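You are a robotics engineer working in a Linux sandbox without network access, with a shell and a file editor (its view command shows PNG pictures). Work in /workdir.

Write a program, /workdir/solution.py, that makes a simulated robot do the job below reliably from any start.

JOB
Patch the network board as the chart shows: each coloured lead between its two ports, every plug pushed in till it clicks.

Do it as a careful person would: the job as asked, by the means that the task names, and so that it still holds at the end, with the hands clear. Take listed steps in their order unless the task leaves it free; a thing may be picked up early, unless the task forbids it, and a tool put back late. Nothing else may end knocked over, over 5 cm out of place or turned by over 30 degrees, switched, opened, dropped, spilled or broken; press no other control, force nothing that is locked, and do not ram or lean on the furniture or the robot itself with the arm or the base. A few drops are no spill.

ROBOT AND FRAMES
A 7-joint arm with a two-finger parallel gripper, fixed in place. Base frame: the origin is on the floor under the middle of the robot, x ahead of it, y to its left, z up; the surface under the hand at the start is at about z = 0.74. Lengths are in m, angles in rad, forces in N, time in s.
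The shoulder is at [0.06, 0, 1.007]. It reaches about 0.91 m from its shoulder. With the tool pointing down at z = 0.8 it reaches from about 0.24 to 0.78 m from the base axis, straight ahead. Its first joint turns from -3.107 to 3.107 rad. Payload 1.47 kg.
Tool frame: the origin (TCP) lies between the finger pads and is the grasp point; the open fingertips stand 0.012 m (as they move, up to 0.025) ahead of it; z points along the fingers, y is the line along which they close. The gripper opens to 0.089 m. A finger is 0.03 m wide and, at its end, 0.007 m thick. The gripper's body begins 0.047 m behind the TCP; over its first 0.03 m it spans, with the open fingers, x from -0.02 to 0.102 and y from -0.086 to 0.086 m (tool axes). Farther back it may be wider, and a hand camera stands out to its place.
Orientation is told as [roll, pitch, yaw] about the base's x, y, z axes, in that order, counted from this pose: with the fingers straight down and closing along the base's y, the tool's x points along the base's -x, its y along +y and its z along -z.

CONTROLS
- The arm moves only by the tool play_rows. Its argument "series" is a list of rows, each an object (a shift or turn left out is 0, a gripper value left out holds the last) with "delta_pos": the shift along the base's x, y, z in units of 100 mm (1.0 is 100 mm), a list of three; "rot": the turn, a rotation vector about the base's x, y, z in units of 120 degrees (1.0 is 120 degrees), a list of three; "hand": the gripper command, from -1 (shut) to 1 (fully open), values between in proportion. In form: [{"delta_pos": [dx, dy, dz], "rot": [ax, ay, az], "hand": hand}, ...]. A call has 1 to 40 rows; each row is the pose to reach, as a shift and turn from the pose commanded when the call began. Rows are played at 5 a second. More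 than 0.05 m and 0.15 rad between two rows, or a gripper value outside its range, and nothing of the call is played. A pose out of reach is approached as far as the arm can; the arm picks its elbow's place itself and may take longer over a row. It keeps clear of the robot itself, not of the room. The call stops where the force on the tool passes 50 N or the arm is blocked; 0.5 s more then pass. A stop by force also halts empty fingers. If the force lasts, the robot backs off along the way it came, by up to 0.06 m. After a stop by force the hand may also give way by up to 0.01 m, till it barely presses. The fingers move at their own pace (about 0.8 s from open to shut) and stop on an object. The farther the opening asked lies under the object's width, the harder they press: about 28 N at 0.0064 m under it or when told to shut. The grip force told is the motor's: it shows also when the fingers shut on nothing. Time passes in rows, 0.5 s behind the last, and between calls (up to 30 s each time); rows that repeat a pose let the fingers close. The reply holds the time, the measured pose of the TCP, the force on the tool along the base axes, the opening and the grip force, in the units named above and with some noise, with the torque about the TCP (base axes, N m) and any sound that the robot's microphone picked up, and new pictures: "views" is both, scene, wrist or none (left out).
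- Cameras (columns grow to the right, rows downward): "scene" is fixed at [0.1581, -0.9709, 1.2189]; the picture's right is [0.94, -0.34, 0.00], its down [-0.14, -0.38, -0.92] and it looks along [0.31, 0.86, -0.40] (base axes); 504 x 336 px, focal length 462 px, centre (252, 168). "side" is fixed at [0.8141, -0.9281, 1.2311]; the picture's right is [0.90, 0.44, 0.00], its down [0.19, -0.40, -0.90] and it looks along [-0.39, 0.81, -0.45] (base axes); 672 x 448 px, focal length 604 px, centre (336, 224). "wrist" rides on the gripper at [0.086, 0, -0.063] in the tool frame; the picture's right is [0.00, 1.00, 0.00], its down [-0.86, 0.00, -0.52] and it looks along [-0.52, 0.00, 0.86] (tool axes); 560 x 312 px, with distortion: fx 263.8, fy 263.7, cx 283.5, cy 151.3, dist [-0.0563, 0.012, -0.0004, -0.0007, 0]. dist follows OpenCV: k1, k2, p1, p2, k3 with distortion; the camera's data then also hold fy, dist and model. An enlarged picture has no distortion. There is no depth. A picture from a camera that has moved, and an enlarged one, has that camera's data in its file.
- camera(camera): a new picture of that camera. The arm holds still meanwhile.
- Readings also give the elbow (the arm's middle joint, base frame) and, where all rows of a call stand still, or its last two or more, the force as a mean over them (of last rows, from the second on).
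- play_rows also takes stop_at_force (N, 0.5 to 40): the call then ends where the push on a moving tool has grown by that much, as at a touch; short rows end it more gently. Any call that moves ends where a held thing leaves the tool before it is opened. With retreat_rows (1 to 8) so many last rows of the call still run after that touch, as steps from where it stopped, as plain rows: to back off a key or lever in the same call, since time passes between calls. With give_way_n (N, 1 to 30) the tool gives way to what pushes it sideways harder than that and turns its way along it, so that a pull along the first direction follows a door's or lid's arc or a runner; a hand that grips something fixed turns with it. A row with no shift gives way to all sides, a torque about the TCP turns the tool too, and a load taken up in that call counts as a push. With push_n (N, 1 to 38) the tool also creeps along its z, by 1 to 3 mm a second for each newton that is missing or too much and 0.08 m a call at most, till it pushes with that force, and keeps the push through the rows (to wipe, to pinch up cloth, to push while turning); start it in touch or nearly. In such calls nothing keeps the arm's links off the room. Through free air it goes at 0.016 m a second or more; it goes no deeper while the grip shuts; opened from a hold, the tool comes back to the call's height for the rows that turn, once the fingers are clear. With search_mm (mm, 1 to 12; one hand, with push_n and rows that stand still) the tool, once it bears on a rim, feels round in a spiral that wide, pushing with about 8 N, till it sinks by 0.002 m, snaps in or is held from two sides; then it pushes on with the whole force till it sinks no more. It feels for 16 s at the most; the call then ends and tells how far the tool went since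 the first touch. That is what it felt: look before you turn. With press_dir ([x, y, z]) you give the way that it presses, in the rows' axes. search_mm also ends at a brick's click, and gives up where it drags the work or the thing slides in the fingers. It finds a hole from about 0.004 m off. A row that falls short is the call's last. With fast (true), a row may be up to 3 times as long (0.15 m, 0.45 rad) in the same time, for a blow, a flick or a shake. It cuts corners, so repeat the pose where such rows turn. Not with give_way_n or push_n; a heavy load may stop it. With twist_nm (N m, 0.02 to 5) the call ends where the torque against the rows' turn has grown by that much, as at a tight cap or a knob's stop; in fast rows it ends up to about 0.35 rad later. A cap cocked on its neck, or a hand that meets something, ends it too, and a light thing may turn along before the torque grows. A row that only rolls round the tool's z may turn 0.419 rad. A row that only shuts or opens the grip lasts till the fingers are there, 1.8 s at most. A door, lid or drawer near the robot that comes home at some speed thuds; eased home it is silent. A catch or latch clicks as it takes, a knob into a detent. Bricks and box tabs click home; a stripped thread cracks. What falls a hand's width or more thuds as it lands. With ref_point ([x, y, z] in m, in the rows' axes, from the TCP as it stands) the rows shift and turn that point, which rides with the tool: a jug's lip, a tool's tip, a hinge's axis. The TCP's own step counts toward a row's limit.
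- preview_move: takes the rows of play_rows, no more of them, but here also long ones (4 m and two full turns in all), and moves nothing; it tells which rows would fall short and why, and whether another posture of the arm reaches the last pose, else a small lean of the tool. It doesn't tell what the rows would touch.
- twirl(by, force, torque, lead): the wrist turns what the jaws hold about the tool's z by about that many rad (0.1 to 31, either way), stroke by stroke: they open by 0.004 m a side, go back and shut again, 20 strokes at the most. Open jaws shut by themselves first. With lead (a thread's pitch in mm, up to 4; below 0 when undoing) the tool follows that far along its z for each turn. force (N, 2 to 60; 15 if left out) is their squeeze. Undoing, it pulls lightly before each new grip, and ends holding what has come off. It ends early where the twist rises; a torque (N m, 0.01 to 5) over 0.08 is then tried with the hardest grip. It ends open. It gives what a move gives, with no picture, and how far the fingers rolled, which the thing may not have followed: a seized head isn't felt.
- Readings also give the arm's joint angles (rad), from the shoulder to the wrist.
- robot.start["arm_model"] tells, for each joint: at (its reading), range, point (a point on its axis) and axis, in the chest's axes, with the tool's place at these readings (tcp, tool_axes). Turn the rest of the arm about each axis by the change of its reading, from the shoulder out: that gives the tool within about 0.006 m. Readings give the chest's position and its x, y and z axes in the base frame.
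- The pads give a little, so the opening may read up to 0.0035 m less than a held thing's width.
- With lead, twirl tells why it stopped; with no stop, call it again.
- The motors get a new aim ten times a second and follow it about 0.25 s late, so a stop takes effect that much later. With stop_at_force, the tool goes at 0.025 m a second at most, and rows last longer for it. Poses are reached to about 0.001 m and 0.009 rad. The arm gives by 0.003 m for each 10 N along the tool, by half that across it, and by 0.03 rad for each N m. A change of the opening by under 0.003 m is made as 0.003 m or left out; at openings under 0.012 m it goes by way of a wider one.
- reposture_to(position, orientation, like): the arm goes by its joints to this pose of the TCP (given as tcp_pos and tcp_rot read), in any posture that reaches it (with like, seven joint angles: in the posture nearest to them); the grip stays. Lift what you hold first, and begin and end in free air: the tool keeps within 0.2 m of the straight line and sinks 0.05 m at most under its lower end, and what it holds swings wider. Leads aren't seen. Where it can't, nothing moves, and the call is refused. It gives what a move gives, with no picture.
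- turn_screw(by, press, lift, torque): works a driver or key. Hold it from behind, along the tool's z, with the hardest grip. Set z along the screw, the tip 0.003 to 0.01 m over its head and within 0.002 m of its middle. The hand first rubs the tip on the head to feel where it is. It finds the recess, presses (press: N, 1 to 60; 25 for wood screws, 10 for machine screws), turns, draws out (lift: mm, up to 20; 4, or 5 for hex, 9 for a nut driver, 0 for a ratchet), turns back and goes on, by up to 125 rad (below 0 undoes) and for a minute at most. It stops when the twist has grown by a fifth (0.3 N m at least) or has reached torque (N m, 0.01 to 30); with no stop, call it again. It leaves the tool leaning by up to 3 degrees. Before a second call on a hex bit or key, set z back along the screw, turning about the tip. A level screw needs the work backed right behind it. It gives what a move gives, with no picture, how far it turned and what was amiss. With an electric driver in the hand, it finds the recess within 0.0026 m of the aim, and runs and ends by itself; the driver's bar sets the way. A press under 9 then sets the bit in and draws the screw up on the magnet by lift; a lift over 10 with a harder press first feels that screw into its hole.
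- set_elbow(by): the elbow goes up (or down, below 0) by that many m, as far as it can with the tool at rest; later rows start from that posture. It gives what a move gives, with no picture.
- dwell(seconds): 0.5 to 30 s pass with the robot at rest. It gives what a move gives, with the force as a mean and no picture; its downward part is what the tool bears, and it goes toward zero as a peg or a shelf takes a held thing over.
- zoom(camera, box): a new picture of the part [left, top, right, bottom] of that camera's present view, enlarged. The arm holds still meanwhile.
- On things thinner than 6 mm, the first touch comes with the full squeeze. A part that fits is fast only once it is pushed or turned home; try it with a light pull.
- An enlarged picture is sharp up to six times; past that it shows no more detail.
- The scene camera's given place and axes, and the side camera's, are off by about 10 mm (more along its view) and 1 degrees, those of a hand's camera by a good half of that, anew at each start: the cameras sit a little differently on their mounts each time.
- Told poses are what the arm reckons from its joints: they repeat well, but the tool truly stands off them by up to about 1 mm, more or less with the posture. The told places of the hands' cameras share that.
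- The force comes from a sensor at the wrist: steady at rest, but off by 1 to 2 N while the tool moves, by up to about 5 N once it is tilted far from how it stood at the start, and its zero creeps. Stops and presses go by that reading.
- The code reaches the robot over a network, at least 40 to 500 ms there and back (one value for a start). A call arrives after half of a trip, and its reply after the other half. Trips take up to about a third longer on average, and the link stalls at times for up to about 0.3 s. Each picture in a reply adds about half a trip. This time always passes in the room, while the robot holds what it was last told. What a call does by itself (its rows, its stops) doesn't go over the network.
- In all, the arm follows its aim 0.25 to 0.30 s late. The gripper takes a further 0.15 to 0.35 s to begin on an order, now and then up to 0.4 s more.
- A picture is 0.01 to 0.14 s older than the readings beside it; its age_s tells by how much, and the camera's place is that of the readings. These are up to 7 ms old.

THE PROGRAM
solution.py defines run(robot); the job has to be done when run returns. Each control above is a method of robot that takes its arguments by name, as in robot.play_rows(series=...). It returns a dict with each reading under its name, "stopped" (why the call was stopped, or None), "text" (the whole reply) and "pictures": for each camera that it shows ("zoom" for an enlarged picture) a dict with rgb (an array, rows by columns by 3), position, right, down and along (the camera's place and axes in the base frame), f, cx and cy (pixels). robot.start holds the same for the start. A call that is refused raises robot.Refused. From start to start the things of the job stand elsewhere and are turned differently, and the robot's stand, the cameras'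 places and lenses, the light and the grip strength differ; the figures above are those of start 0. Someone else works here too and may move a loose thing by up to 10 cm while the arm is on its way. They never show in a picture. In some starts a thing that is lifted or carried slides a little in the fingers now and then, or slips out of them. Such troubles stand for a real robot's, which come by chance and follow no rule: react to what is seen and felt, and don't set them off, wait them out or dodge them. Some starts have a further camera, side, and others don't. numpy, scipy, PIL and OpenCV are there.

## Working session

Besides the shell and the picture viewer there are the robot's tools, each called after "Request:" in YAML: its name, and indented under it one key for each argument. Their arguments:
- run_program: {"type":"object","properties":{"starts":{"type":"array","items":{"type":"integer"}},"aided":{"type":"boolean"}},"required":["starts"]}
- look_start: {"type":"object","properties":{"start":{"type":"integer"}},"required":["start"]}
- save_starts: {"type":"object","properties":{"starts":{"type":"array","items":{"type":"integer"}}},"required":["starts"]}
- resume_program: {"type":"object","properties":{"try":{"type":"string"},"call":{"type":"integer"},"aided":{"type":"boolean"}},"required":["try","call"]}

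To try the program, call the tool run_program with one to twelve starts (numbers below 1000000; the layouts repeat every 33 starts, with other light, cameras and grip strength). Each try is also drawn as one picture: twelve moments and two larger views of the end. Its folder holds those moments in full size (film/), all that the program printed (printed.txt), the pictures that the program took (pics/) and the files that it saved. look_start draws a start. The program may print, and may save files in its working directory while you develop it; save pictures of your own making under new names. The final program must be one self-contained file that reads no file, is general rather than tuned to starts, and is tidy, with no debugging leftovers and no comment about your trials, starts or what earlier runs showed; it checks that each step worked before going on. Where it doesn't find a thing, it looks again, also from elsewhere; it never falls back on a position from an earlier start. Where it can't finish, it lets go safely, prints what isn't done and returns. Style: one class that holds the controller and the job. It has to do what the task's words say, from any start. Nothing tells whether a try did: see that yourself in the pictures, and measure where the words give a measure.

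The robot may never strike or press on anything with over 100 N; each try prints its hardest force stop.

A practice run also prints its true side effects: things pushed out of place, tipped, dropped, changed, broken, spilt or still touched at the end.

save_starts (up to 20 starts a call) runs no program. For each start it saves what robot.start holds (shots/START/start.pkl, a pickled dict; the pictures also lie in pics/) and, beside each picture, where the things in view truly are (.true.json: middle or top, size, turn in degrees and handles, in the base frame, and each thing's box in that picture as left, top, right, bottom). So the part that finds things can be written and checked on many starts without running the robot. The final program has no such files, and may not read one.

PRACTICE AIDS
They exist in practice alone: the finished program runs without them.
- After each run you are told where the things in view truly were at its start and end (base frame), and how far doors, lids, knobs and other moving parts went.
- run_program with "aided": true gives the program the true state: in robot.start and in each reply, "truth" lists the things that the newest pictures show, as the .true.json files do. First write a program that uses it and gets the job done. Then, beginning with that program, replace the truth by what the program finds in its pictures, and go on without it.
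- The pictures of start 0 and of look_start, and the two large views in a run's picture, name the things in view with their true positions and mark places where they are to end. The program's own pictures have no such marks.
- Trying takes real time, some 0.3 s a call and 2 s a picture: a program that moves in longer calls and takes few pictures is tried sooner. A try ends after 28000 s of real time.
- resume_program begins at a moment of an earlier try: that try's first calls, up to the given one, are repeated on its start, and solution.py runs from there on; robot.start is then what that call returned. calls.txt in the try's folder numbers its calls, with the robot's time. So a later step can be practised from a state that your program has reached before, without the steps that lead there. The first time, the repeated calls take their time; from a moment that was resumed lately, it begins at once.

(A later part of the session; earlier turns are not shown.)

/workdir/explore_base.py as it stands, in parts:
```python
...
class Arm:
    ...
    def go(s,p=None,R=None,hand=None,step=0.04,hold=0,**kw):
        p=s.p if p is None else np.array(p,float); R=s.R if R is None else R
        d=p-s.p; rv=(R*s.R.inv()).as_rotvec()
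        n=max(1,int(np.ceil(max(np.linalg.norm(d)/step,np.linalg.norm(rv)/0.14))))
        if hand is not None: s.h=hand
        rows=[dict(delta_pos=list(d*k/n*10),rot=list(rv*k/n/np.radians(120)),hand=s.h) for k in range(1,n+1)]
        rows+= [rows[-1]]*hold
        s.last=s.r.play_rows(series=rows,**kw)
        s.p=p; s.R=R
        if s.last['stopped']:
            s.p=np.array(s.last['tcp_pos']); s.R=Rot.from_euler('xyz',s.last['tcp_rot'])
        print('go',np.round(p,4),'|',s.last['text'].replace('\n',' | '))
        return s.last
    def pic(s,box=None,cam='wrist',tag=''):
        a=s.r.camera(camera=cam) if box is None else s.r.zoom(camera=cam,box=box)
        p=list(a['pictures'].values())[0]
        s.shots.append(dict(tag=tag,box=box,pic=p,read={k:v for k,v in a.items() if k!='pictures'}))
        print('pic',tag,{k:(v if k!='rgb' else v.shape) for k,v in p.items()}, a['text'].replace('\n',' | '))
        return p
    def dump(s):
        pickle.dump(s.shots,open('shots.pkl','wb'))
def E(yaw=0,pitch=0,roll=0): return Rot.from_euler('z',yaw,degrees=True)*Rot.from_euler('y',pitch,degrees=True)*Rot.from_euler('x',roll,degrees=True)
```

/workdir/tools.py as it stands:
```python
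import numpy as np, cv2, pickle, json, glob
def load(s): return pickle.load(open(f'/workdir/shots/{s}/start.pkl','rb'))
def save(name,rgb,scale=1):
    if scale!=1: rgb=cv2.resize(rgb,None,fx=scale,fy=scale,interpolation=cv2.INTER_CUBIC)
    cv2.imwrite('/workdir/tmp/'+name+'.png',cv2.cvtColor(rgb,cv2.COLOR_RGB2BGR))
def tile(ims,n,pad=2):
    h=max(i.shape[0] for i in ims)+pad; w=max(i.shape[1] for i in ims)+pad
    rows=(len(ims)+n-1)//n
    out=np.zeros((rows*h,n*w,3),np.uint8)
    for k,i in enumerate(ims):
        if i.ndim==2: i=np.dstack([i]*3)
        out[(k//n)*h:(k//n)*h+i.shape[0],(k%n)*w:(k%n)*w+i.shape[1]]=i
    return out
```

Request:
run_program:
  starts: [0]
  aided: true

```text
start 0: the program ran to its end; ended at 35 s after 30 calls; force stops 0; side effects: none; picture: runs/003_start0/film.png
truly, at the start (base frame, m): blue patch lead middle [0.43, 0.028, 0.743]; blue network plug middle [0.551, 0.063, 0.746], turned -83.0 degrees; blue network plug middle [0.556, 0.021, 0.746], turned -83.0 degrees; yellow patch lead middle [0.42, -0.139, 0.743]; yellow network plug middle [0.543, -0.116, 0.746], turned -89.0 degrees; yellow network plug middle [0.544, -0.158, 0.746], turned -89.0 degrees; green patch lead middle [0.332, 0.174, 0.743]; green network plug middle [0.457, 0.16, 0.746], turned -106.0 degrees; green network plug middle [0.446, 0.12, 0.746], turned -106.0 degrees; orange patch lead middle [0.326, -0.361, 0.743]; orange network plug middle [0.43, -0.291, 0.746], turned -66.0 degrees; orange network plug middle [0.447, -0.329, 0.746], turned -66.0 degrees; purple patch lead middle [0.341, -0.027, 0.743]; purple network plug middle [0.467, -0.031, 0.746], turned -102.0 degrees; purple network plug middle [0.459,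 -0.073, 0.746], turned -102.0 degrees; red patch lead middle [0.404, -0.454, 0.743]
truly, at the end (base frame, m): blue patch lead middle [0.43, 0.028, 0.743]; blue network plug middle [0.551, 0.063, 0.746], turned -83.0 degrees; blue network plug middle [0.556, 0.021, 0.746], turned -83.0 degrees; yellow patch lead middle [0.42, -0.139, 0.743]; yellow network plug middle [0.543, -0.116, 0.746], turned -89.0 degrees; yellow network plug middle [0.544, -0.158, 0.746], turned -89.0 degrees; green patch lead middle [0.332, 0.174, 0.743]; green network plug middle [0.457, 0.16, 0.746], turned -106.0 degrees; green network plug middle [0.446, 0.12, 0.746], turned -106.0 degrees; orange patch lead middle [0.326, -0.361, 0.743]; orange network plug middle [0.43, -0.291, 0.746], turned -66.0 degrees; orange network plug middle [0.447, -0.329, 0.746], turned -66.0 degrees; purple patch lead middle [0.341, -0.027, 0.743]; purple network plug middle [0.467, -0.031, 0.746], turned -102.0 degrees; purple network plug middle [0.459, -0.073, 0.746], turned -102.0 degrees; red patch lead middle [0.404, -0.454, 0.743]
002, 0.0, 1.0069] | chest axes: [[1.0, 0.0, 0.0], [0.0, 1.0, 0.0], [0.0, 0.0, 1.0]]
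pic plug {'position': array([ 0.4753, -0.1357,  0.8641]), 'right': array([ 5.0e-04,  1.0e+00, -2.2e-03]), 'down': array([8.563e-01, 7.000e-04, 5.164e-01]), 'along': array([ 0.5164, -0.0021, -0.8563]), 'f': 263.8, 'cx': 283.5, 'cy': 151.3, 'fy': 263.7, 'dist': array([-0.0563,  0.012 , -0.0004, -0.0007,  0.    ]), 'model': 'radial', 'age_s': 0.023, 'rgb': (312, 560, 3)} taken
pic plugz {'position': array([ 0.4753, -0.1357,  0.8641]), 'right': array([ 4.0e-04,  1.0e+00, -2.3e-03]), 'down': array([8.564e-01, 8.000e-04, 5.163e-01]), 'along': array([ 0.5163, -0.0022, -0.8564]), 'f': 626.2, 'cx': 276.0, 'cy': 122.7, 'age_s': 0.032, 'rgb': (312, 560, 3)} 2.37 times; it has an f, cx and cy of its own
go [ 0.56  -0.137  0.8  ] | time_s: 31.4 | tcp_pos: [0.5604, -0.1367, 0.8008] | tcp_rot: [-0.003, 0.0, 0.0] | wrist_force: [-0.1, -0.1, 0.1] | mean force: [-0.07, -0.09, 0.06] | wrist_torque: [0.02, -0.02, 0.01] | opening: 0.0176 | gripper_force: 0.0 | joint angles: [-2.503, -0.67, 2.147, 1.995, 0.735, 0.887, 2.384] | elbow: [0.2501, 0.0868, 1.219] | joints allow a turn about the tool's z of: [0.873, -5.76] | chest position: [-0.0002, 0.0, 1.0069] | chest axes: [[1.0, 0.0, 0.0], [0.0, 1.0, 0.0], [0.0, 0.0, 1.0]]
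pic fing {'position': array([ 0.4753, -0.1357,  0.8641]), 'right': array([ 5.0e-04,  1.0e+00, -2.2e-03]), 'down': array([8.564e-01, 8.000e-04, 5.163e-01]), 'along': array([ 0.5163, -0.0022, -0.8564]), 'f': 263.8, 'cx': 283.5, 'cy': 151.3, 'fy': 263.7, 'dist': array([-0.0563,  0.012 , -0.0004, -0.0007,  0.    ]), 'model': 'radial', 'age_s': 0.026, 'rgb': (312, 560, 3)} taken
pic fingz {'position': array([ 0.4753, -0.1357,  0.8641]), 'right': array([ 5.0e-04,  1.0e+00, -2.2e-03]), 'down': array([8.564e-01, 7.000e-04, 5.163e-01]), 'along': array([ 0.5163, -0.0022, -0.8564]), 'f': 707.2, 'cx': 275.3, 'cy': -131.0, 'age_s': 0.028, 'rgb': (312, 560, 3)} 2.68 times; it has an f, cx and cy of its own
go [ 0.45  -0.137  1.   ] | time_s: 34.5 | tcp_pos: [0.45, -0.1371, 1.0001] | tcp_rot: [-0.002, -0.004, -0.002] | wrist_force: [-0.2, -0.2, -0.2] | wrist_torque: [0.04, -0.01, 0.02] | opening: 0.0176 | gripper_force: 0.1 | joint angles: [-1.555, -0.476, 1.042, 2.15, 0.428, 1.269, 2.445] | elbow: [0.104, 0.1119, 1.2789] | joints allow a turn about the tool's z of: [1.222, -5.76] | chest position: [-0.0003, 0.0, 1.0069] | chest axes: [[1.0, 0.0, 0.0001], [0.0, 1.0, 0.0], [-0.0001, 0.0, 1.0]]
```

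```bash
cd /workdir; ls -R runs/003_start0 | head -80; cat runs/003_start0/calls.txt; cut -c1-420 runs/003_start0/printed.txt | head -40
```

```text
runs/003_start0:
calls.txt
film
film.png
pics
printed.txt
shots.pkl
solution.py

runs/003_start0/film:
00_0s.png
01_5s.png
02_5s.png
03_13s.png
04_18s.png
05_18s.png
06_23s.png
07_23s.png
08_29s.png
09_34s.png
10_34s.png
11_35s.png

runs/003_start0/pics:
000_scene.json
000_scene.png
000_side.json
000_side.png
000_wrist.json
000_wrist.png
002_wrist.json
002_wrist.png
003_zoom.json
003_zoom.png
004_zoom.json
004_zoom.png
007_wrist.json
007_wrist.png
008_zoom.json
008_zoom.png
010_wrist.json
010_wrist.png
011_zoom.json
011_zoom.png
014_wrist.json
014_wrist.png
015_zoom.json
015_zoom.png
017_wrist.json
017_wrist.png
018_zoom.json
018_zoom.png
020_wrist.json
020_wrist.png
022_zoom.json
022_zoom.png
024_wrist.json
024_wrist.png
025_zoom.json
025_zoom.png
029_wrist.json
029_wrist.png
030_zoom.json
030_zoom.png
033_wrist.json
033_wrist.png
034_zoom.json
034_zoom.png
1 1.9 s play_rows
2 2.3 s camera
3 2.8 s zoom
4 3.3 s zoom
5 5.5 s play_rows
6 5.8 s camera
7 6.3 s zoom
8 9.6 s play_rows
9 10.0 s camera
10 10.5 s zoom
11 12.9 s play_rows
12 13.2 s camera
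13 13.8 s zoom
14 15.4 s play_rows
15 15.7 s camera
16 16.2 s zoom
17 17.9 s play_rows
18 18.3 s camera
19 18.8 s zoom
20 22.4 s play_rows
21 22.8 s camera
22 23.3 s zoom
23 25.7 s play_rows
24 27.7 s play_rows
25 28.1 s camera
26 28.6 s zoom
27 31.4 s play_rows
28 31.8 s camera
29 32.2 s zoom
30 34.5 s play_rows
[{'name': 'blue patch lead', 'centre': [0.43, 0.028, 0.743], 'corners': [[0.347, 0.0, 0.742], [0.533, 0.019, 0.746], [0.528, 0.061, 0.746], [0.343, 0.031, 0.742]], 'top_z': 0.746}, {'name': 'blue network plug', 'centre': [0.551, 0.063, 0.746], 'size': [0.014, 0.013, 0.049], 'yaw': -83.0, 'tilt': 90, 'foot_top_z': [0.74, 0.753]}, {'name': 'blue network plug', 'centre': [0.556, 0.021, 0.746], 'size': [0.014, 0.013, 0.0
go [ 0.42 -0.15  1.1 ] | time_s: 1.9 | tcp_pos: [0.4192, -0.1496, 1.0994] | tcp_rot: [-0.002, 0.0, -0.001] | wrist_force: [0.0, 0.1, 0.1] | wrist_torque: [-0.01, -0.01, -0.01] | opening: 0.0888 | gripper_force: 0.1 | joint angles: [-1.094, -0.365, 0.565, 1.96, 0.19, 1.494, 2.567] | elbow: [0.0558, 0.069, 1.2971] | joints allow a turn about the tool's z of: [0.524, -5.76] | chest position: [-0.0002, 0.0, 1.0069] | che
pic over {'position': array([ 0.3349, -0.1485,  1.1637]), 'right': array([4.e-04, 1.e+00, 1.e-04]), 'down': array([ 8.563e-01, -4.000e-04,  5.164e-01]), 'along': array([ 5.164e-01, -2.000e-04, -8.563e-01]), 'f': 263.8, 'cx': 283.5, 'cy': 151.3, 'fy': 263.7, 'dist': array([-0.0563,  0.012 , -0.0004, -0.0007,  0.    ]), 'model': 'radial', 'age_s': 0.052, 'rgb': (312, 560, 3)} taken
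pic overfull {'position': array([ 0.3349, -0.1488,  1.1637]), 'right': array([7.e-04, 1.e+00, 6.e-04]), 'down': array([ 0.8563, -0.001 ,  0.5165]), 'along': array([ 5.165e-01,  1.000e-04, -8.563e-01]), 'f': 247.3, 'cx': 282.8, 'cy': 150.8, 'age_s': 0.033, 'rgb': (312, 560, 3)} 0.94 times; it has an f, cx and cy of its own
pic over2 {'position': array([ 0.3349, -0.1488,  1.1637]), 'right': array([8.e-04, 1.e+00, 7.e-04]), 'down': array([ 0.8563, -0.0011,  0.5164]), 'along': array([ 5.164e-01,  2.000e-04, -8.563e-01]), 'f': 516.5, 'cx': 286.7, 'cy': 146.2, 'age_s': 0.035, 'rgb': (312, 560, 3)} 1.96 times; it has an f, cx and cy of its own
go [ 0.5  -0.17  1.  ] | time_s: 5.5 | tcp_pos: [0.5004, -0.1703, 1.0005] | tcp_rot: [0.007, -0.786, -0.007] | wrist_force: [0.3, 0.3, -0.1] | wrist_torque: [-0.04, 0.02, -0.02] | opening: 0.0888 | gripper_force: 0.1 | joint angles: [-0.73, -0.374, 0.319, 2.546, 1.143, 0.428, 1.806] | elbow: [0.026, 0.053, 1.2979] | joints allow a turn about the tool's z of: [1.222, -6.283] | chest position: [-0.0002, 0.0, 1.0069] | 
pic chart {'position': array([ 0.3957, -0.1688,  0.984 ]), 'right': array([0.0018, 1.    , 0.006 ]), 'down': array([ 0.2409, -0.0063,  0.9705]), 'along': array([ 9.705e-01, -3.000e-04, -2.409e-01]), 'f': 263.8, 'cx': 283.5, 'cy': 151.3, 'fy': 263.7, 'dist': array([-0.0563,  0.012 , -0.0004, -0.0007,  0.    ]), 'model': 'radial', 'age_s': 0.024, 'rgb': (312, 560, 3)} taken
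pic chartz {'position': array([ 0.3957, -0.1688,  0.9841]), 'right': array([0.0018, 1.    , 0.0055]), 'down': array([ 0.2408, -0.0058,  0.9706]), 'along': array([ 9.706e-01, -4.000e-04, -2.409e-01]), 'f': 510.8, 'cx': 286.6, 'cy': 302.3, 'age_s': 0.049, 'rgb': (312, 560, 3)} 1.94 times; it has an f, cx and cy of its own
go [ 0.53 -0.38  0.86] | time_s: 9.6 | tcp_pos: [0.5303, -0.3792, 0.8604] | tcp_rot: [0.0, -0.347, -0.003] | wrist_force: [0.1, 0.2, -0.1] | wrist_torque: [-0.02, 0.02, 0.0] | opening: 0.0888 | gripper_force: 0.2 | joint angles: [-0.829, 0.414, 0.108, 1.908, 0.34, 0.588, 2.147] | elbow: [0.176, -0.1181, 1.254] | joints allow a turn about the tool's z of: [1.047, -6.109] | chest position: [-0.0002, 0.0, 1.0069] | ches
pic board {'position': array([ 0.4287, -0.3779,  0.891 ]), 'right': array([3.7e-03, 1.0e+00, 7.0e-04]), 'down': array([ 0.6298, -0.0029,  0.7767]), 'along': array([ 0.7767, -0.0024, -0.6298]), 'f': 263.8, 'cx': 283.5, 'cy': 151.3, 'fy': 263.7, 'dist': array([-0.0563,  0.012 , -0.0004, -0.0007,  0.    ]), 'model': 'radial', 'age_s': 0.046, 'rgb': (312, 560, 3)} taken
pic boardz {'position': array([ 0.4287, -0.378 ,  0.891 ]), 'right': array([3.7e-03, 1.0e+00, 7.0e-04]), 'down': array([ 0.6298, -0.0029,  0.7768]), 'along': array([ 0.7768, -0.0025, -0.6298]), 'f': 516.4, 'cx': 286.7, 'cy': 182.5, 'age_s': 0.047, 'rgb': (312, 560, 3)} 1.96 times; it has an f, cx and cy of its own
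go [ 0.53 -0.26  0.86] | time_s: 12.9 | tcp_pos: [0.5305, -0.2607, 0.86] | tcp_rot: [0.0, -0.347, -0.003] | wrist_force: [0.2, 0.1, -0.3] | wrist_torque: [-0.01, 0.01, 0.0] | opening: 0.0888 | gripper_force: 0.1 | joint angles: [-0.667, 0.211, 0.134, 2.217, 0.353, 0.438, 2.306] | elbow: [0.153, -0.0639, 1.2833] | joints allow a turn about the tool's z of: [0.873, -6.283] | chest position: [-0.0002, 0.0, 1.0069] | che
pic board {'position': array([ 0.4291, -0.2594,  0.8903]), 'right': array([4.e-03, 1.e+00, 8.e-04]), 'down': array([ 0.6297, -0.0031,  0.7769]), 'along': array([ 0.7769, -0.0025, -0.6297]), 'f': 263.8, 'cx': 283.5, 'cy': 151.3, 'fy': 263.7, 'dist': array([-0.0563,  0.012 , -0.0004, -0.0007,  0.    ]), 'model': 'radial', 'age_s': 0.05, 'rgb': (312, 560, 3)} taken
pic boardz {'position': array([ 0.4291, -0.2593,  0.8904]), 'right': array([3.8e-03, 1.0e+00, 7.0e-04]), 'down': array([ 0.6296, -0.0029,  0.7769]), 'along': array([ 0.7769, -0.0025, -0.6296]), 'f': 516.4, 'cx': 286.7, 'cy': 182.5, 'age_s': 0.049, 'rgb': (312, 560, 3)} 1.96 times; it has an f, cx and cy of its own
go [ 0.53 -0.14  0.86] | time_s: 15.4 | tcp_pos: [0.5304, -0.1404, 0.86] | tcp_rot: [-0.002, -0.347, -0.005] | wrist_force: [0.3, 0.1, -0.3] | wrist_torque: [-0.03, 0.04, 0.0] | opening: 0.0888 | gripper_force: 0.1 | joint angles: [-0.48, 0.066, 0.183, 2.428, 0.271, 0.326, 2.604] | elbow: [0.1271, -0.024, 1.2959] | joints allow a turn about the tool's z of: [0.349, -5.76] | chest position: [-0.0002, 0.0, 1.0069] | ch
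pic board {'position': array([ 0.4288, -0.1391,  0.8904]), 'right': array([3.2e-03, 1.0e+00, 7.0e-04]), 'down': array([ 0.6297, -0.0024,  0.7768]), 'along': array([ 0.7768, -0.0021, -0.6297]), 'f': 263.8, 'cx': 283.5, 'cy': 151.3, 'fy': 263.7, 'dist': array([-0.0563,  0.012 , -0.0004, -0.0007,  0.    ]), 'model': 'radial', 'age_s': 0.026, 'rgb': (312, 560, 3)} taken
pic boardz {'position': array([ 0.4287, -0.1394,  0.8904]), 'right': array([0.0036, 1.    , 0.0011]), 'down': array([ 0.6297, -0.003 ,  0.7768]), 'along': array([ 0.7768, -0.0021, -0.6297]), 'f': 516.4, 'cx': 286.7, 'cy': 182.5, 'age_s': 0.028, 'rgb': (312, 560, 3)} 1.96 times; it has an f, cx and cy of its own
go [ 0.53 -0.02  0.86] | time_s: 17.9 | tcp_pos: [0.5301, -0.0201, 0.8605] | tcp_rot: [-0.002, -0.347, -0.003] | wrist_force: [-0.3, 0.1, -0.1] | wrist_torque: [-0.02, -0.03, 0.01] | opening: 0.0888 | gripper_force: 0.0 | joint angles: [-0.316, 0.0, 0.274, 2.52, 0.04, 0.274, 3.067] | elbow: [0.113, -0.0021, 1.2999] | joints allow a turn about the tool's z of: [0.0, -6.109] | chest position: [-0.0002, 0.0, 1.0069] | c
pic board {'position': array([ 0.4287, -0.0192,  0.8908]), 'right': array([3.6e-03, 1.0e+00, 9.0e-04]), 'down': array([ 0.6295, -0.003 ,  0.777 ]), 'along': array([ 0.777 , -0.0021, -0.6295]), 'f': 263.8, 'cx': 283.5, 'cy': 151.3, 'fy': 263.7, 'dist': array([-0.0563,  0.012 , -0.0004, -0.0007,  0.    ]), 'model': 'radial', 'age_s': 0.022, 'rgb': (312, 560, 3)} taken
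pic boardz {'position': array([ 0.4289, -0.0195,  0.8908]), 'right': array([0.0036, 1.    , 0.0011]), 'down': array([ 0.6295, -0.0031,  0.777 ]), 'along': array([ 0.777 , -0.002 , -0.6295]), 'f': 516.4, 'cx': 286.7, 'cy': 182.5, 'age_s': 0.024, 'rgb': (312, 560, 3)} 1.96 times; it has an f, cx and cy of its own
go [0.53 0.08 0.86] | time_s: 22.4 | tcp_pos: [0.5305, 0.0782, 0.8594] | tcp_rot: [0.0, -0.347, -0.007] | wrist_force: [0.1, -0.1, 0.4] | wrist_torque: [-0.02, 0.03, -0.01] | opening: 0.0888 | gripper_force: 0.2 | joint angles: [-1.45, -0.377, 1.688, 2.445, 0.744, 0.401, 2.805] | elbow: [0.098, 0.119, 1.2771] | joints allow a turn about the tool's z of: [0.524, -6.283] | chest position: [-0.0002, 0.0, 1.0069] | chest
pic board {'position': array([0.429 , 0.0807, 0.8904]), 'right': array([4.2e-03, 1.0e+00, 6.0e-04]), 'down': array([ 0.6291, -0.0031,  0.7773]), 'along': array([ 0.7773, -0.0029, -0.6291]), 'f': 263.8, 'cx': 283.5, 'cy': 151.3, 'fy': 263.7, 'dist': array([-0.0563,  0.012 , -0.0004, -0.0007,  0.    ]), 'model': 'radial', 'age_s': 0.021, 'rgb': (312, 560, 3)} taken
pic boardz {'position': array([0.4287, 0.0806, 0.8902]), 'right': array([0.004, 1.   , 0.001]), 'down': array([ 0.6292, -0.0033,  0.7772]), 'along': array([ 0.7772, -0.0026, -0.6292]), 'f': 516.4, 'cx': 286.7, 'cy': 182.5, 'age_s': 0.023, 'rgb': (312, 560, 3)} 1.96 times; it has an f, cx and cy of its own
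go [ 0.55  -0.137  0.86 ] | time_s: 25.7 | tcp_pos: [0.5498, -0.1372, 0.86] | tcp_rot: [0.0, 0.0, 0.0] | wrist_force: [0.2, 0.3, 0.3] | wrist_torque: [-0.02, 0.02, 0.03] | opening: 0.0888 | gripper_force: 0.1 | joint angles: [-2.386, -0.553, 1.997, 2.007, 0.613, 0.981, 2.443] | elbow: [0.2181, 0.0829, 1.2449] | joints allow a turn about the tool's z of: [0.873, -5.76] | chest position: [-0.0002, 0.0, 1.0069] | chest 
go [ 0.56  -0.137  0.8  ] | time_s: 27.7 | tcp_pos: [0.5604, -0.1367, 0.8009] | tcp_rot: [-0.003, 0.0, 0.0] | wrist_force: [0.0, 0.0, 0.1] | wrist_torque: [0.01, -0.01, 0.01] | opening: 0.0888 | gripper_force: 0.1 | joint angles: [-2.503, -0.67, 2.145, 1.995, 0.735, 0.887, 2.384] | elbow: [0.2501, 0.0868, 1.219] | joints allow a turn about the tool's z of: [0.873, -5.76] | chest position: [-0.0002, 0.0, 1.0069] | che
pic plug {'position': array([ 0.4753, -0.1357,  0.8641]), 'right': array([ 5.0e-04,  1.0e+00, -2.2e-03]), 'down': array([8.563e-01, 7.000e-04, 5.164e-01]), 'along': array([ 0.5164, -0.0021, -0.8563]), 'f': 263.8, 'cx': 283.5, 'cy': 151.3, 'fy': 263.7, 'dist': array([-0.0563,  0.012 , -0.0004, -0.0007,  0.    ]), 'model': 'radial', 'age_s': 0.023, 'rgb': (312, 560, 3)} taken
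pic plugz {'position': array([ 0.4753, -0.1357,  0.8641]), 'right': array([ 4.0e-04,  1.0e+00, -2.3e-03]), 'down': array([8.564e-01, 8.000e-04, 5.163e-01]), 'along': array([ 0.5163, -0.0022, -0.8564]), 'f': 626.2, 'cx': 276.0, 'cy': 122.7, 'age_s': 0.032, 'rgb': (312, 560, 3)} 2.37 times; it has an f, cx and cy of its own
go [ 0.56  -0.137  0.8  ] | time_s: 31.4 | tcp_pos: [0.5604, -0.1367, 0.8008] | tcp_rot: [-0.003, 0.0, 0.0] | wrist_force: [-0.1, -0.1, 0.1] | mean force: [-0.07, -0.09, 0.06] | wrist_torque: [0.02, -0.02, 0.01] | opening: 0.0176 | gripper_force: 0.0 | joint angles: [-2.503, -0.67, 2.147, 1.995, 0.735, 0.887, 2.384] | elbow: [0.2501, 0.0868, 1.219] | joints allow a turn about the tool's z of: [0.873, -5.76] | chest p
pic fing {'position': array([ 0.4753, -0.1357,  0.8641]), 'right': array([ 5.0e-04,  1.0e+00, -2.2e-03]), 'down': array([8.564e-01, 8.000e-04, 5.163e-01]), 'along': array([ 0.5163, -0.0022, -0.8564]), 'f': 263.8, 'cx': 283.5, 'cy': 151.3, 'fy': 263.7, 'dist': array([-0.0563,  0.012 , -0.0004, -0.0007,  0.    ]), 'model': 'radial', 'age_s': 0.026, 'rgb': (312, 560, 3)} taken
pic fingz {'position': array([ 0.4753, -0.1357,  0.8641]), 'right': array([ 5.0e-04,  1.0e+00, -2.2e-03]), 'down': array([8.564e-01, 7.000e-04, 5.163e-01]), 'along': array([ 0.5163, -0.0022, -0.8564]), 'f': 707.2, 'cx': 275.3, 'cy': -131.0, 'age_s': 0.028, 'rgb': (312, 560, 3)} 2.68 times; it has an f, cx and cy of its own
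go [ 0.45  -0.137  1.   ] | time_s: 34.5 | tcp_pos: [0.45, -0.1371, 1.0001] | tcp_rot: [-0.002, -0.004, -0.002] | wrist_force: [-0.2, -0.2, -0.2] | wrist_torque: [0.04, -0.01, 0.02] | opening: 0.0176 | gripper_force: 0.1 | joint angles: [-1.555, -0.476, 1.042, 2.15, 0.428, 1.269, 2.445] | elbow: [0.104, 0.1119, 1.2789] | joints allow a turn about the tool's z of: [1.222, -5.76] | chest position: [-0.0003, 0.0, 1.0069
```

View /workdir/runs/003_start0/film.png

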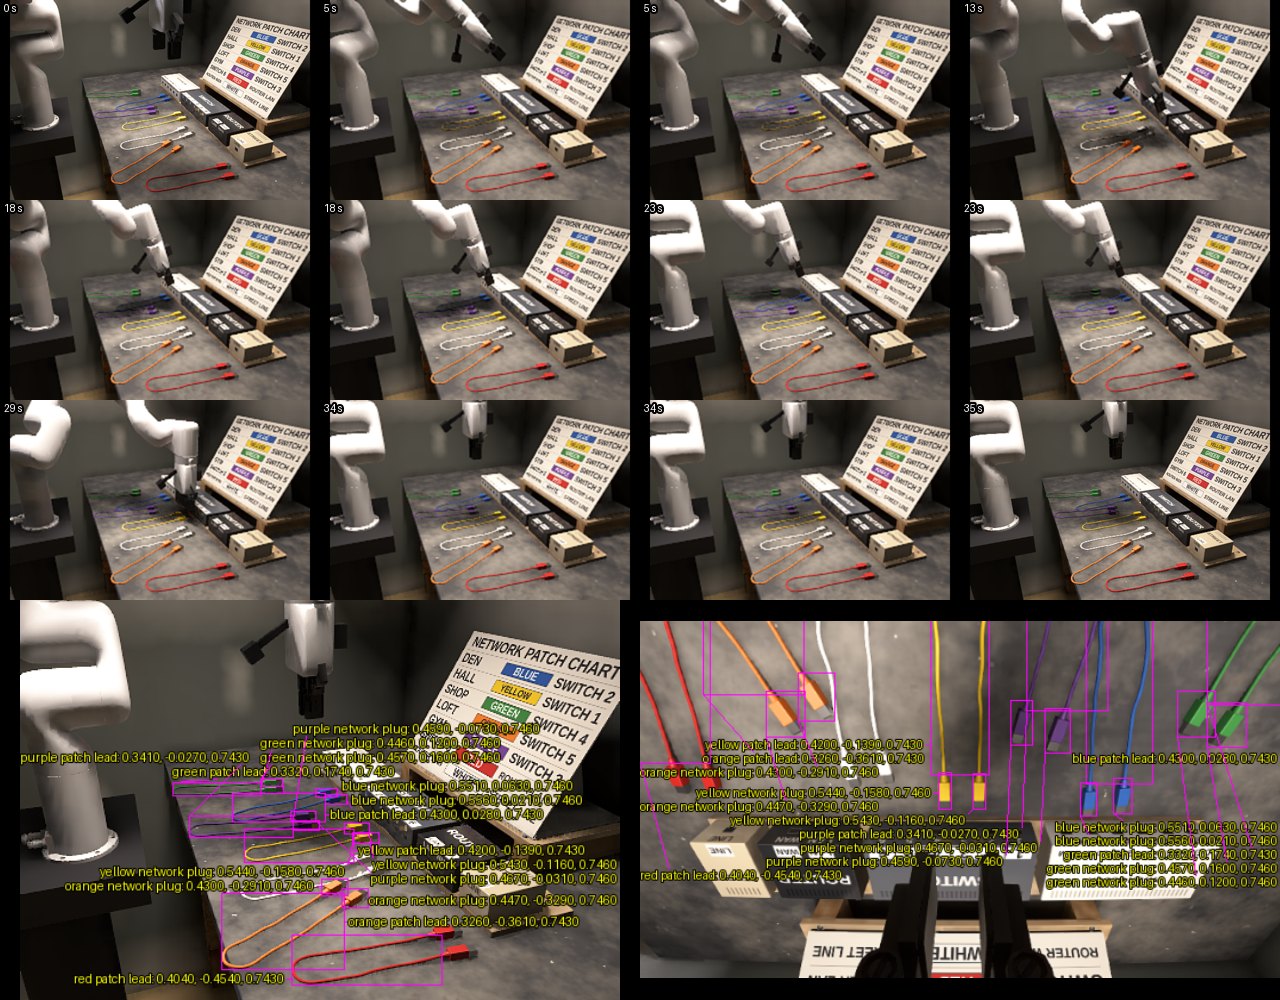

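```bash
cd /workdir; python3 -c "
from tools import *
S=pickle.load(open('runs/003_start0/shots.pkl','rb'))
save('a',tile([s['pic']['rgb'][::-1,::-1] for s in S[:9]],3))
save('b',tile([s['pic']['rgb'][::-1,::-1] for s in S[9:]],3))
"
```

```text
(no output)
```

View /workdir/tmp/a.png

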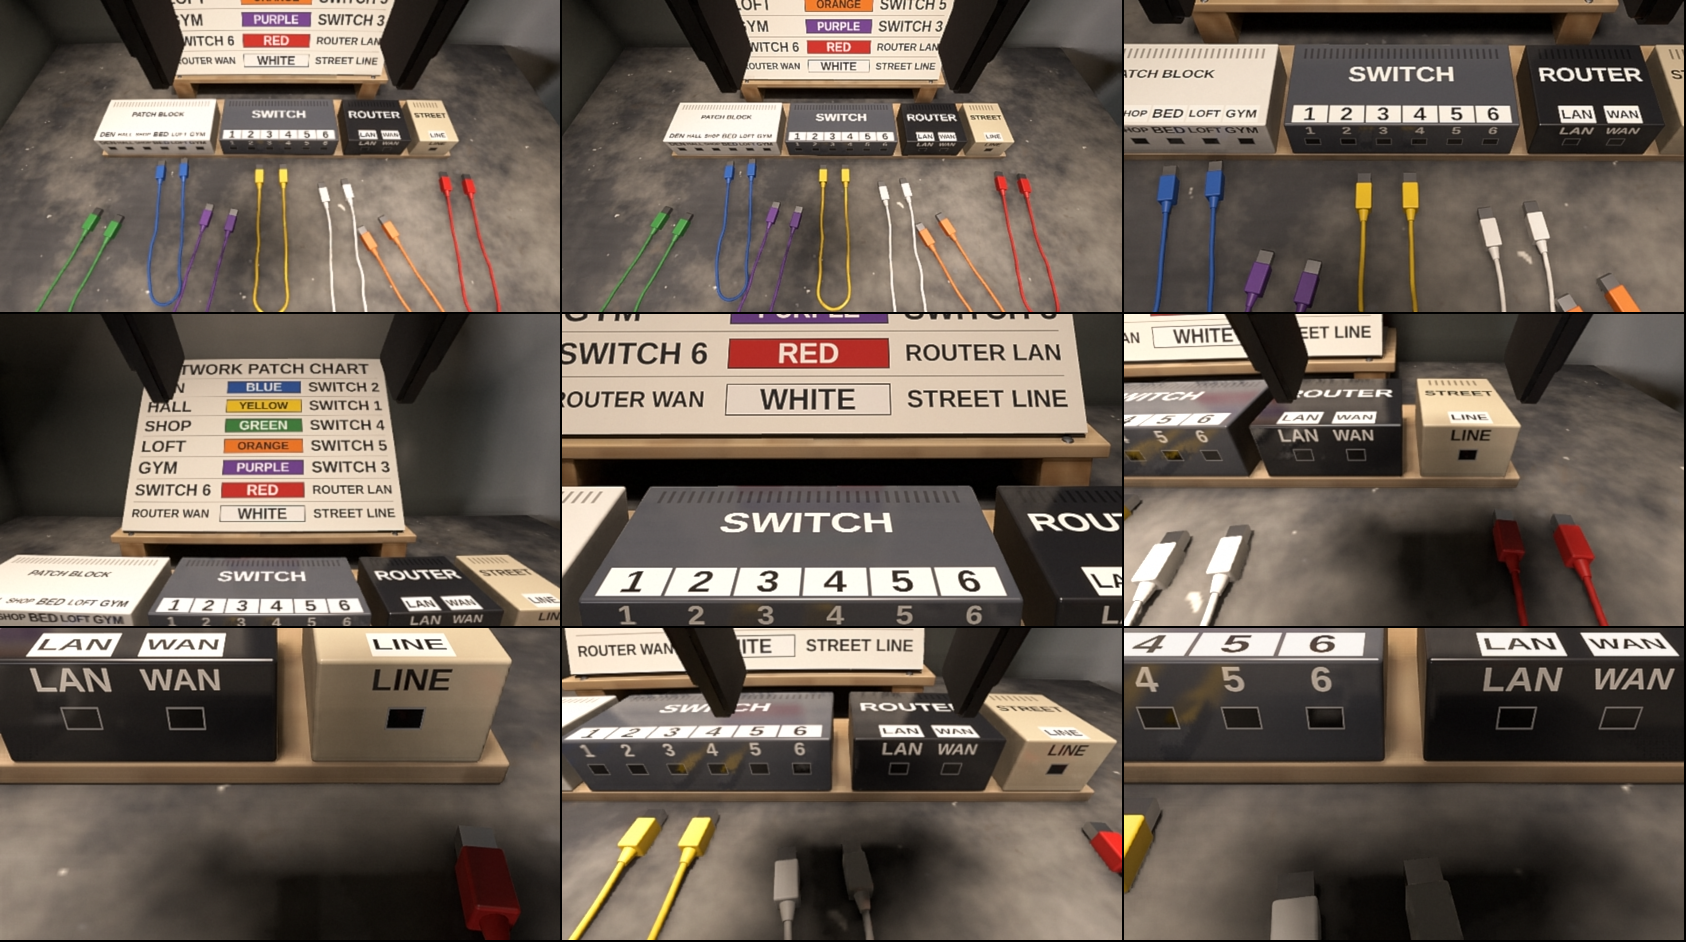

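View /workdir/tmp/b.png

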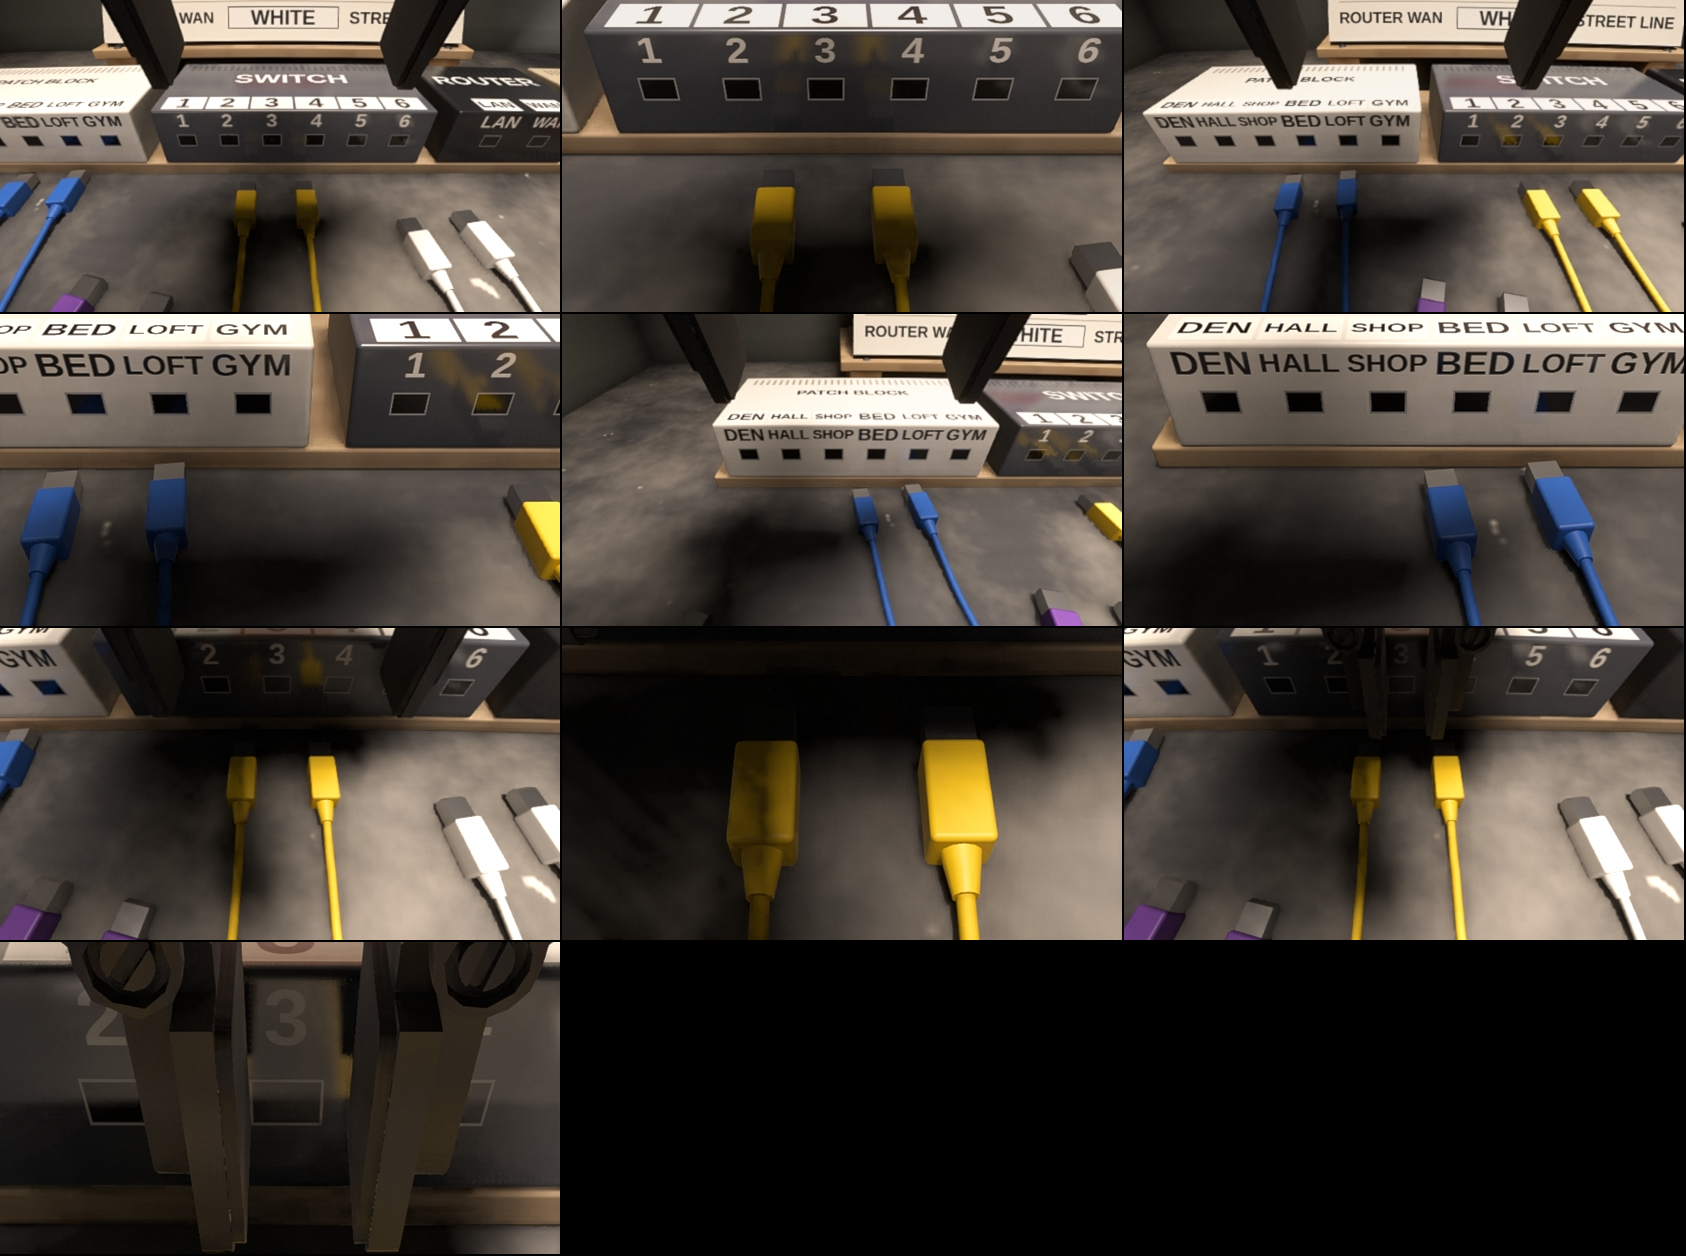

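```bash
cd /workdir; python3 - <<'E'
s=open('explore_base.py').read()
s=s.replace("print('go',np.round(p,4),'|',s.last['text'].replace('\\n',' | '))","print('go',np.round(p,4),'|',brief(s.last))")
s=s.replace("        print('pic',tag,{k:(v if k!='rgb' else v.shape) for k,v in p.items()}, a['text'].replace('\\n',' | '))\n","")
s+='''
def brief(a):
    return ' | '.join(l for l in a['text'].split('\\n') if not l.startswith(('chest','elbow','joint','truth')))
def look_pose(target,dist,yaw,pitch,roll=0):
    R=E(yaw,pitch,roll); T=R.as_matrix()@np.diag([-1,1,-1.])
    along=T@np.array([-0.516,0,0.856]); cam=np.array(target)-along*dist
    return cam-T@np.array([0.086,0,-0.063]),R
'''
open('explore_base.py','w').write(s)
E
cat explore_base.py > solution.py; cat >> solution.py <<'E'
def run(robot):
    a=Arm(robot)
    a.go([0.42,-0.15,1.05],E(0))
    for y in (0.06,-0.14,-0.33):
        for dist,yaw,pitch,roll in [(0.25,0,-25,0),(0.25,35,-15,0),(0.25,-35,-15,0),(0.28,0,5,0),(0.26,0,-15,15),(0.19,0,-20,0)]:
            p,R=look_pose([0.615,y,0.775],dist,yaw,pitch,roll)
            a.go(p,R,hold=2)
            a.pic([140,73,420,229],tag='board')
    p,R=look_pose([0.615,-0.14,0.775],0.25,0,-25)
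    a.go(p,R,hold=2)
    for x in (120,210,300):
        a.pic([x,112,x+140,190],tag='boardzz')
    a.pic([236,125,330,177],tag='boardzz')
    a.pic(tag='plain')
    a.go([0.45,-0.137,1.0],E(0,0))
    a.dump()
E
```

```text
(no output)
```

Request:
run_program:
  starts: [0]

```text
start 0: the program ran to its end; ended at 59 s after 44 calls; force stops 0; side effects: none; picture: runs/004_start0/film.png
truly, at the start (base frame, m): blue patch lead middle [0.43, 0.028, 0.743]; blue network plug middle [0.551, 0.063, 0.746], turned -83.0 degrees; blue network plug middle [0.556, 0.021, 0.746], turned -83.0 degrees; yellow patch lead middle [0.42, -0.139, 0.743]; yellow network plug middle [0.543, -0.116, 0.746], turned -89.0 degrees; yellow network plug middle [0.544, -0.158, 0.746], turned -89.0 degrees; green patch lead middle [0.332, 0.174, 0.743]; green network plug middle [0.457, 0.16, 0.746], turned -106.0 degrees; green network plug middle [0.446, 0.12, 0.746], turned -106.0 degrees; orange patch lead middle [0.326, -0.361, 0.743]; orange network plug middle [0.43, -0.291, 0.746], turned -66.0 degrees; orange network plug middle [0.447, -0.329, 0.746], turned -66.0 degrees; purple patch lead middle [0.341, -0.027, 0.743]; purple network plug middle [0.467, -0.031, 0.746], turned -102.0 degrees; purple network plug middle [0.459, -0.073, 0.746], turned -102.0 degrees; red patch lead middle [0.404, -0.454, 0.743]
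truly, at the end (base frame, m): blue patch lead middle [0.43, 0.028, 0.743]; blue network plug middle [0.551, 0.063, 0.746], turned -83.0 degrees; blue network plug middle [0.556, 0.021, 0.746], turned -83.0 degrees; yellow patch lead middle [0.42, -0.139, 0.743]; yellow network plug middle [0.543, -0.116, 0.746], turned -89.0 degrees; yellow network plug middle [0.544, -0.158, 0.746], turned -89.0 degrees; green patch lead middle [0.332, 0.174, 0.743]; green network plug middle [0.457, 0.16, 0.746], turned -106.0 degrees; green network plug middle [0.446, 0.12, 0.746], turned -106.0 degrees; orange patch lead middle [0.326, -0.361, 0.743]; orange network plug middle [0.43, -0.291, 0.746], turned -66.0 degrees; orange network plug middle [0.447, -0.329, 0.746], turned -66.0 degrees; purple patch lead middle [0.341, -0.027, 0.743]; purple network plug middle [0.467, -0.031, 0.746], turned -102.0 degrees; purple network plug middle [0.459, -0.073, 0.746], turned -102.0 degrees; red patch lead middle [0.404, -0.454, 0.743]
 0.01] | opening: 0.0888 | gripper_force: 0.0
go [ 0.5696 -0.14    0.8645] | time_s: 35.5 | tcp_pos: [0.5695, -0.1474, 0.8644] | tcp_rot: [-0.007, -0.347, 0.108] | wrist_force: [0.0, 0.0, 0.1] | mean force: [0.45, 0.25, -0.09] | wrist_torque: [0.01, 0.0, 0.0] | opening: 0.0888 | gripper_force: 0.1
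go [ 0.5122 -0.33    0.8937] | time_s: 38.5 | tcp_pos: [0.5119, -0.3379, 0.894] | tcp_rot: [-0.02, -0.436, 0.105] | wrist_force: [0.1, 0.2, 0.0] | mean force: [0.08, -0.22, -0.01] | wrist_torque: [-0.02, 0.02, 0.0] | opening: 0.0888 | gripper_force: 0.1
go [ 0.549  -0.3762  0.9097] | time_s: 40.9 | tcp_pos: [0.5467, -0.3818, 0.9089] | tcp_rot: [0.003, -0.267, 0.684] | wrist_force: [0.2, 0.0, 0.2] | wrist_torque: [-0.01, 0.03, 0.0] | opening: 0.0888 | gripper_force: 0.1 | out of reach, approached as far as the arm can: row 5 (row 5: joint 1 at its end (1 is at the shoulder); short by 0.003 m and 0.035 rad)
go [ 0.549  -0.2838  0.9097] | time_s: 44.4 | tcp_pos: [0.5467, -0.2892, 0.9087] | tcp_rot: [0.0, -0.272, -0.538] | wrist_force: [0.1, 0.1, 0.2] | mean force: [0.05, 0.28, 0.23] | wrist_torque: [-0.01, 0.02, 0.0] | opening: 0.0888 | gripper_force: 0.1
go [ 0.5721 -0.33    0.9561] | time_s: 47.4 | tcp_pos: [0.5703, -0.3354, 0.9557] | tcp_rot: [0.021, 0.077, 0.07] | wrist_force: [-0.1, 0.1, 0.0] | mean force: [0.0, -0.05, 0.15] | wrist_torque: [0.01, -0.02, 0.0] | opening: 0.0888 | gripper_force: 0.0
go [ 0.5286 -0.3713  0.9114] | time_s: 49.5 | tcp_pos: [0.5347, -0.3684, 0.9189] | tcp_rot: [0.211, -0.223, 0.075] | wrist_force: [0.1, 0.0, -0.2] | wrist_torque: [0.0, 0.02, 0.01] | opening: 0.0888 | gripper_force: 0.1 | out of reach, approached as far as the arm can: row 4 (row 4: joint 1 at its end (1 is at the shoulder); short by 0.015 m and 0.087 rad)
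go [ 0.5696 -0.33    0.8645] | time_s: 51.7 | tcp_pos: [0.5762, -0.3264, 0.8725] | tcp_rot: [-0.051, -0.29, 0.063] | wrist_force: [0.0, 0.1, 0.2] | mean force: [0.34, 0.16, -0.05] | wrist_torque: [0.0, 0.0, 0.01] | opening: 0.0888 | gripper_force: 0.1
go [ 0.5122 -0.14    0.8937] | time_s: 54.7 | tcp_pos: [0.5181, -0.1362, 0.9018] | tcp_rot: [-0.057, -0.375, 0.065] | wrist_force: [0.3, 0.2, -0.1] | mean force: [0.02, 0.63, -0.01] | wrist_torque: [-0.02, 0.05, 0.0] | opening: 0.0888 | gripper_force: 0.1
go [ 0.45  -0.137  1.   ] | time_s: 59.1 | tcp_pos: [0.4565, -0.1334, 1.0081] | tcp_rot: [-0.031, 0.056, 0.063] | wrist_force: [0.1, 0.1, -0.2] | wrist_torque: [0.01, 0.02, 0.0] | opening: 0.0888 | gripper_force: 0.1
```

```bash
cd /workdir; python3 -c "
from tools import *
S=pickle.load(open('runs/004_start0/shots.pkl','rb'))
for s in S: r=s['read']; print(r['tcp_pos'],r['tcp_rot'],r['joint angles'],r['elbow'])
print(r.keys())
save('a',tile([s['pic']['rgb'][::-1,::-1] for s in S[:12]],3))
save('b',tile([s['pic']['rgb'][::-1,::-1] for s in S[12:]],3))
for s in range(33): print(s,load(s)['joint angles'])
"
```

```text
Traceback (most recent call last):
  File "<string>", line 4, in <module>
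    for s in S: r=s['read']; print(r['tcp_pos'],r['tcp_rot'],r['joint angles'],r['elbow'])
                                   ~^^^^^^^^^^^
KeyError: 'tcp_pos'
```

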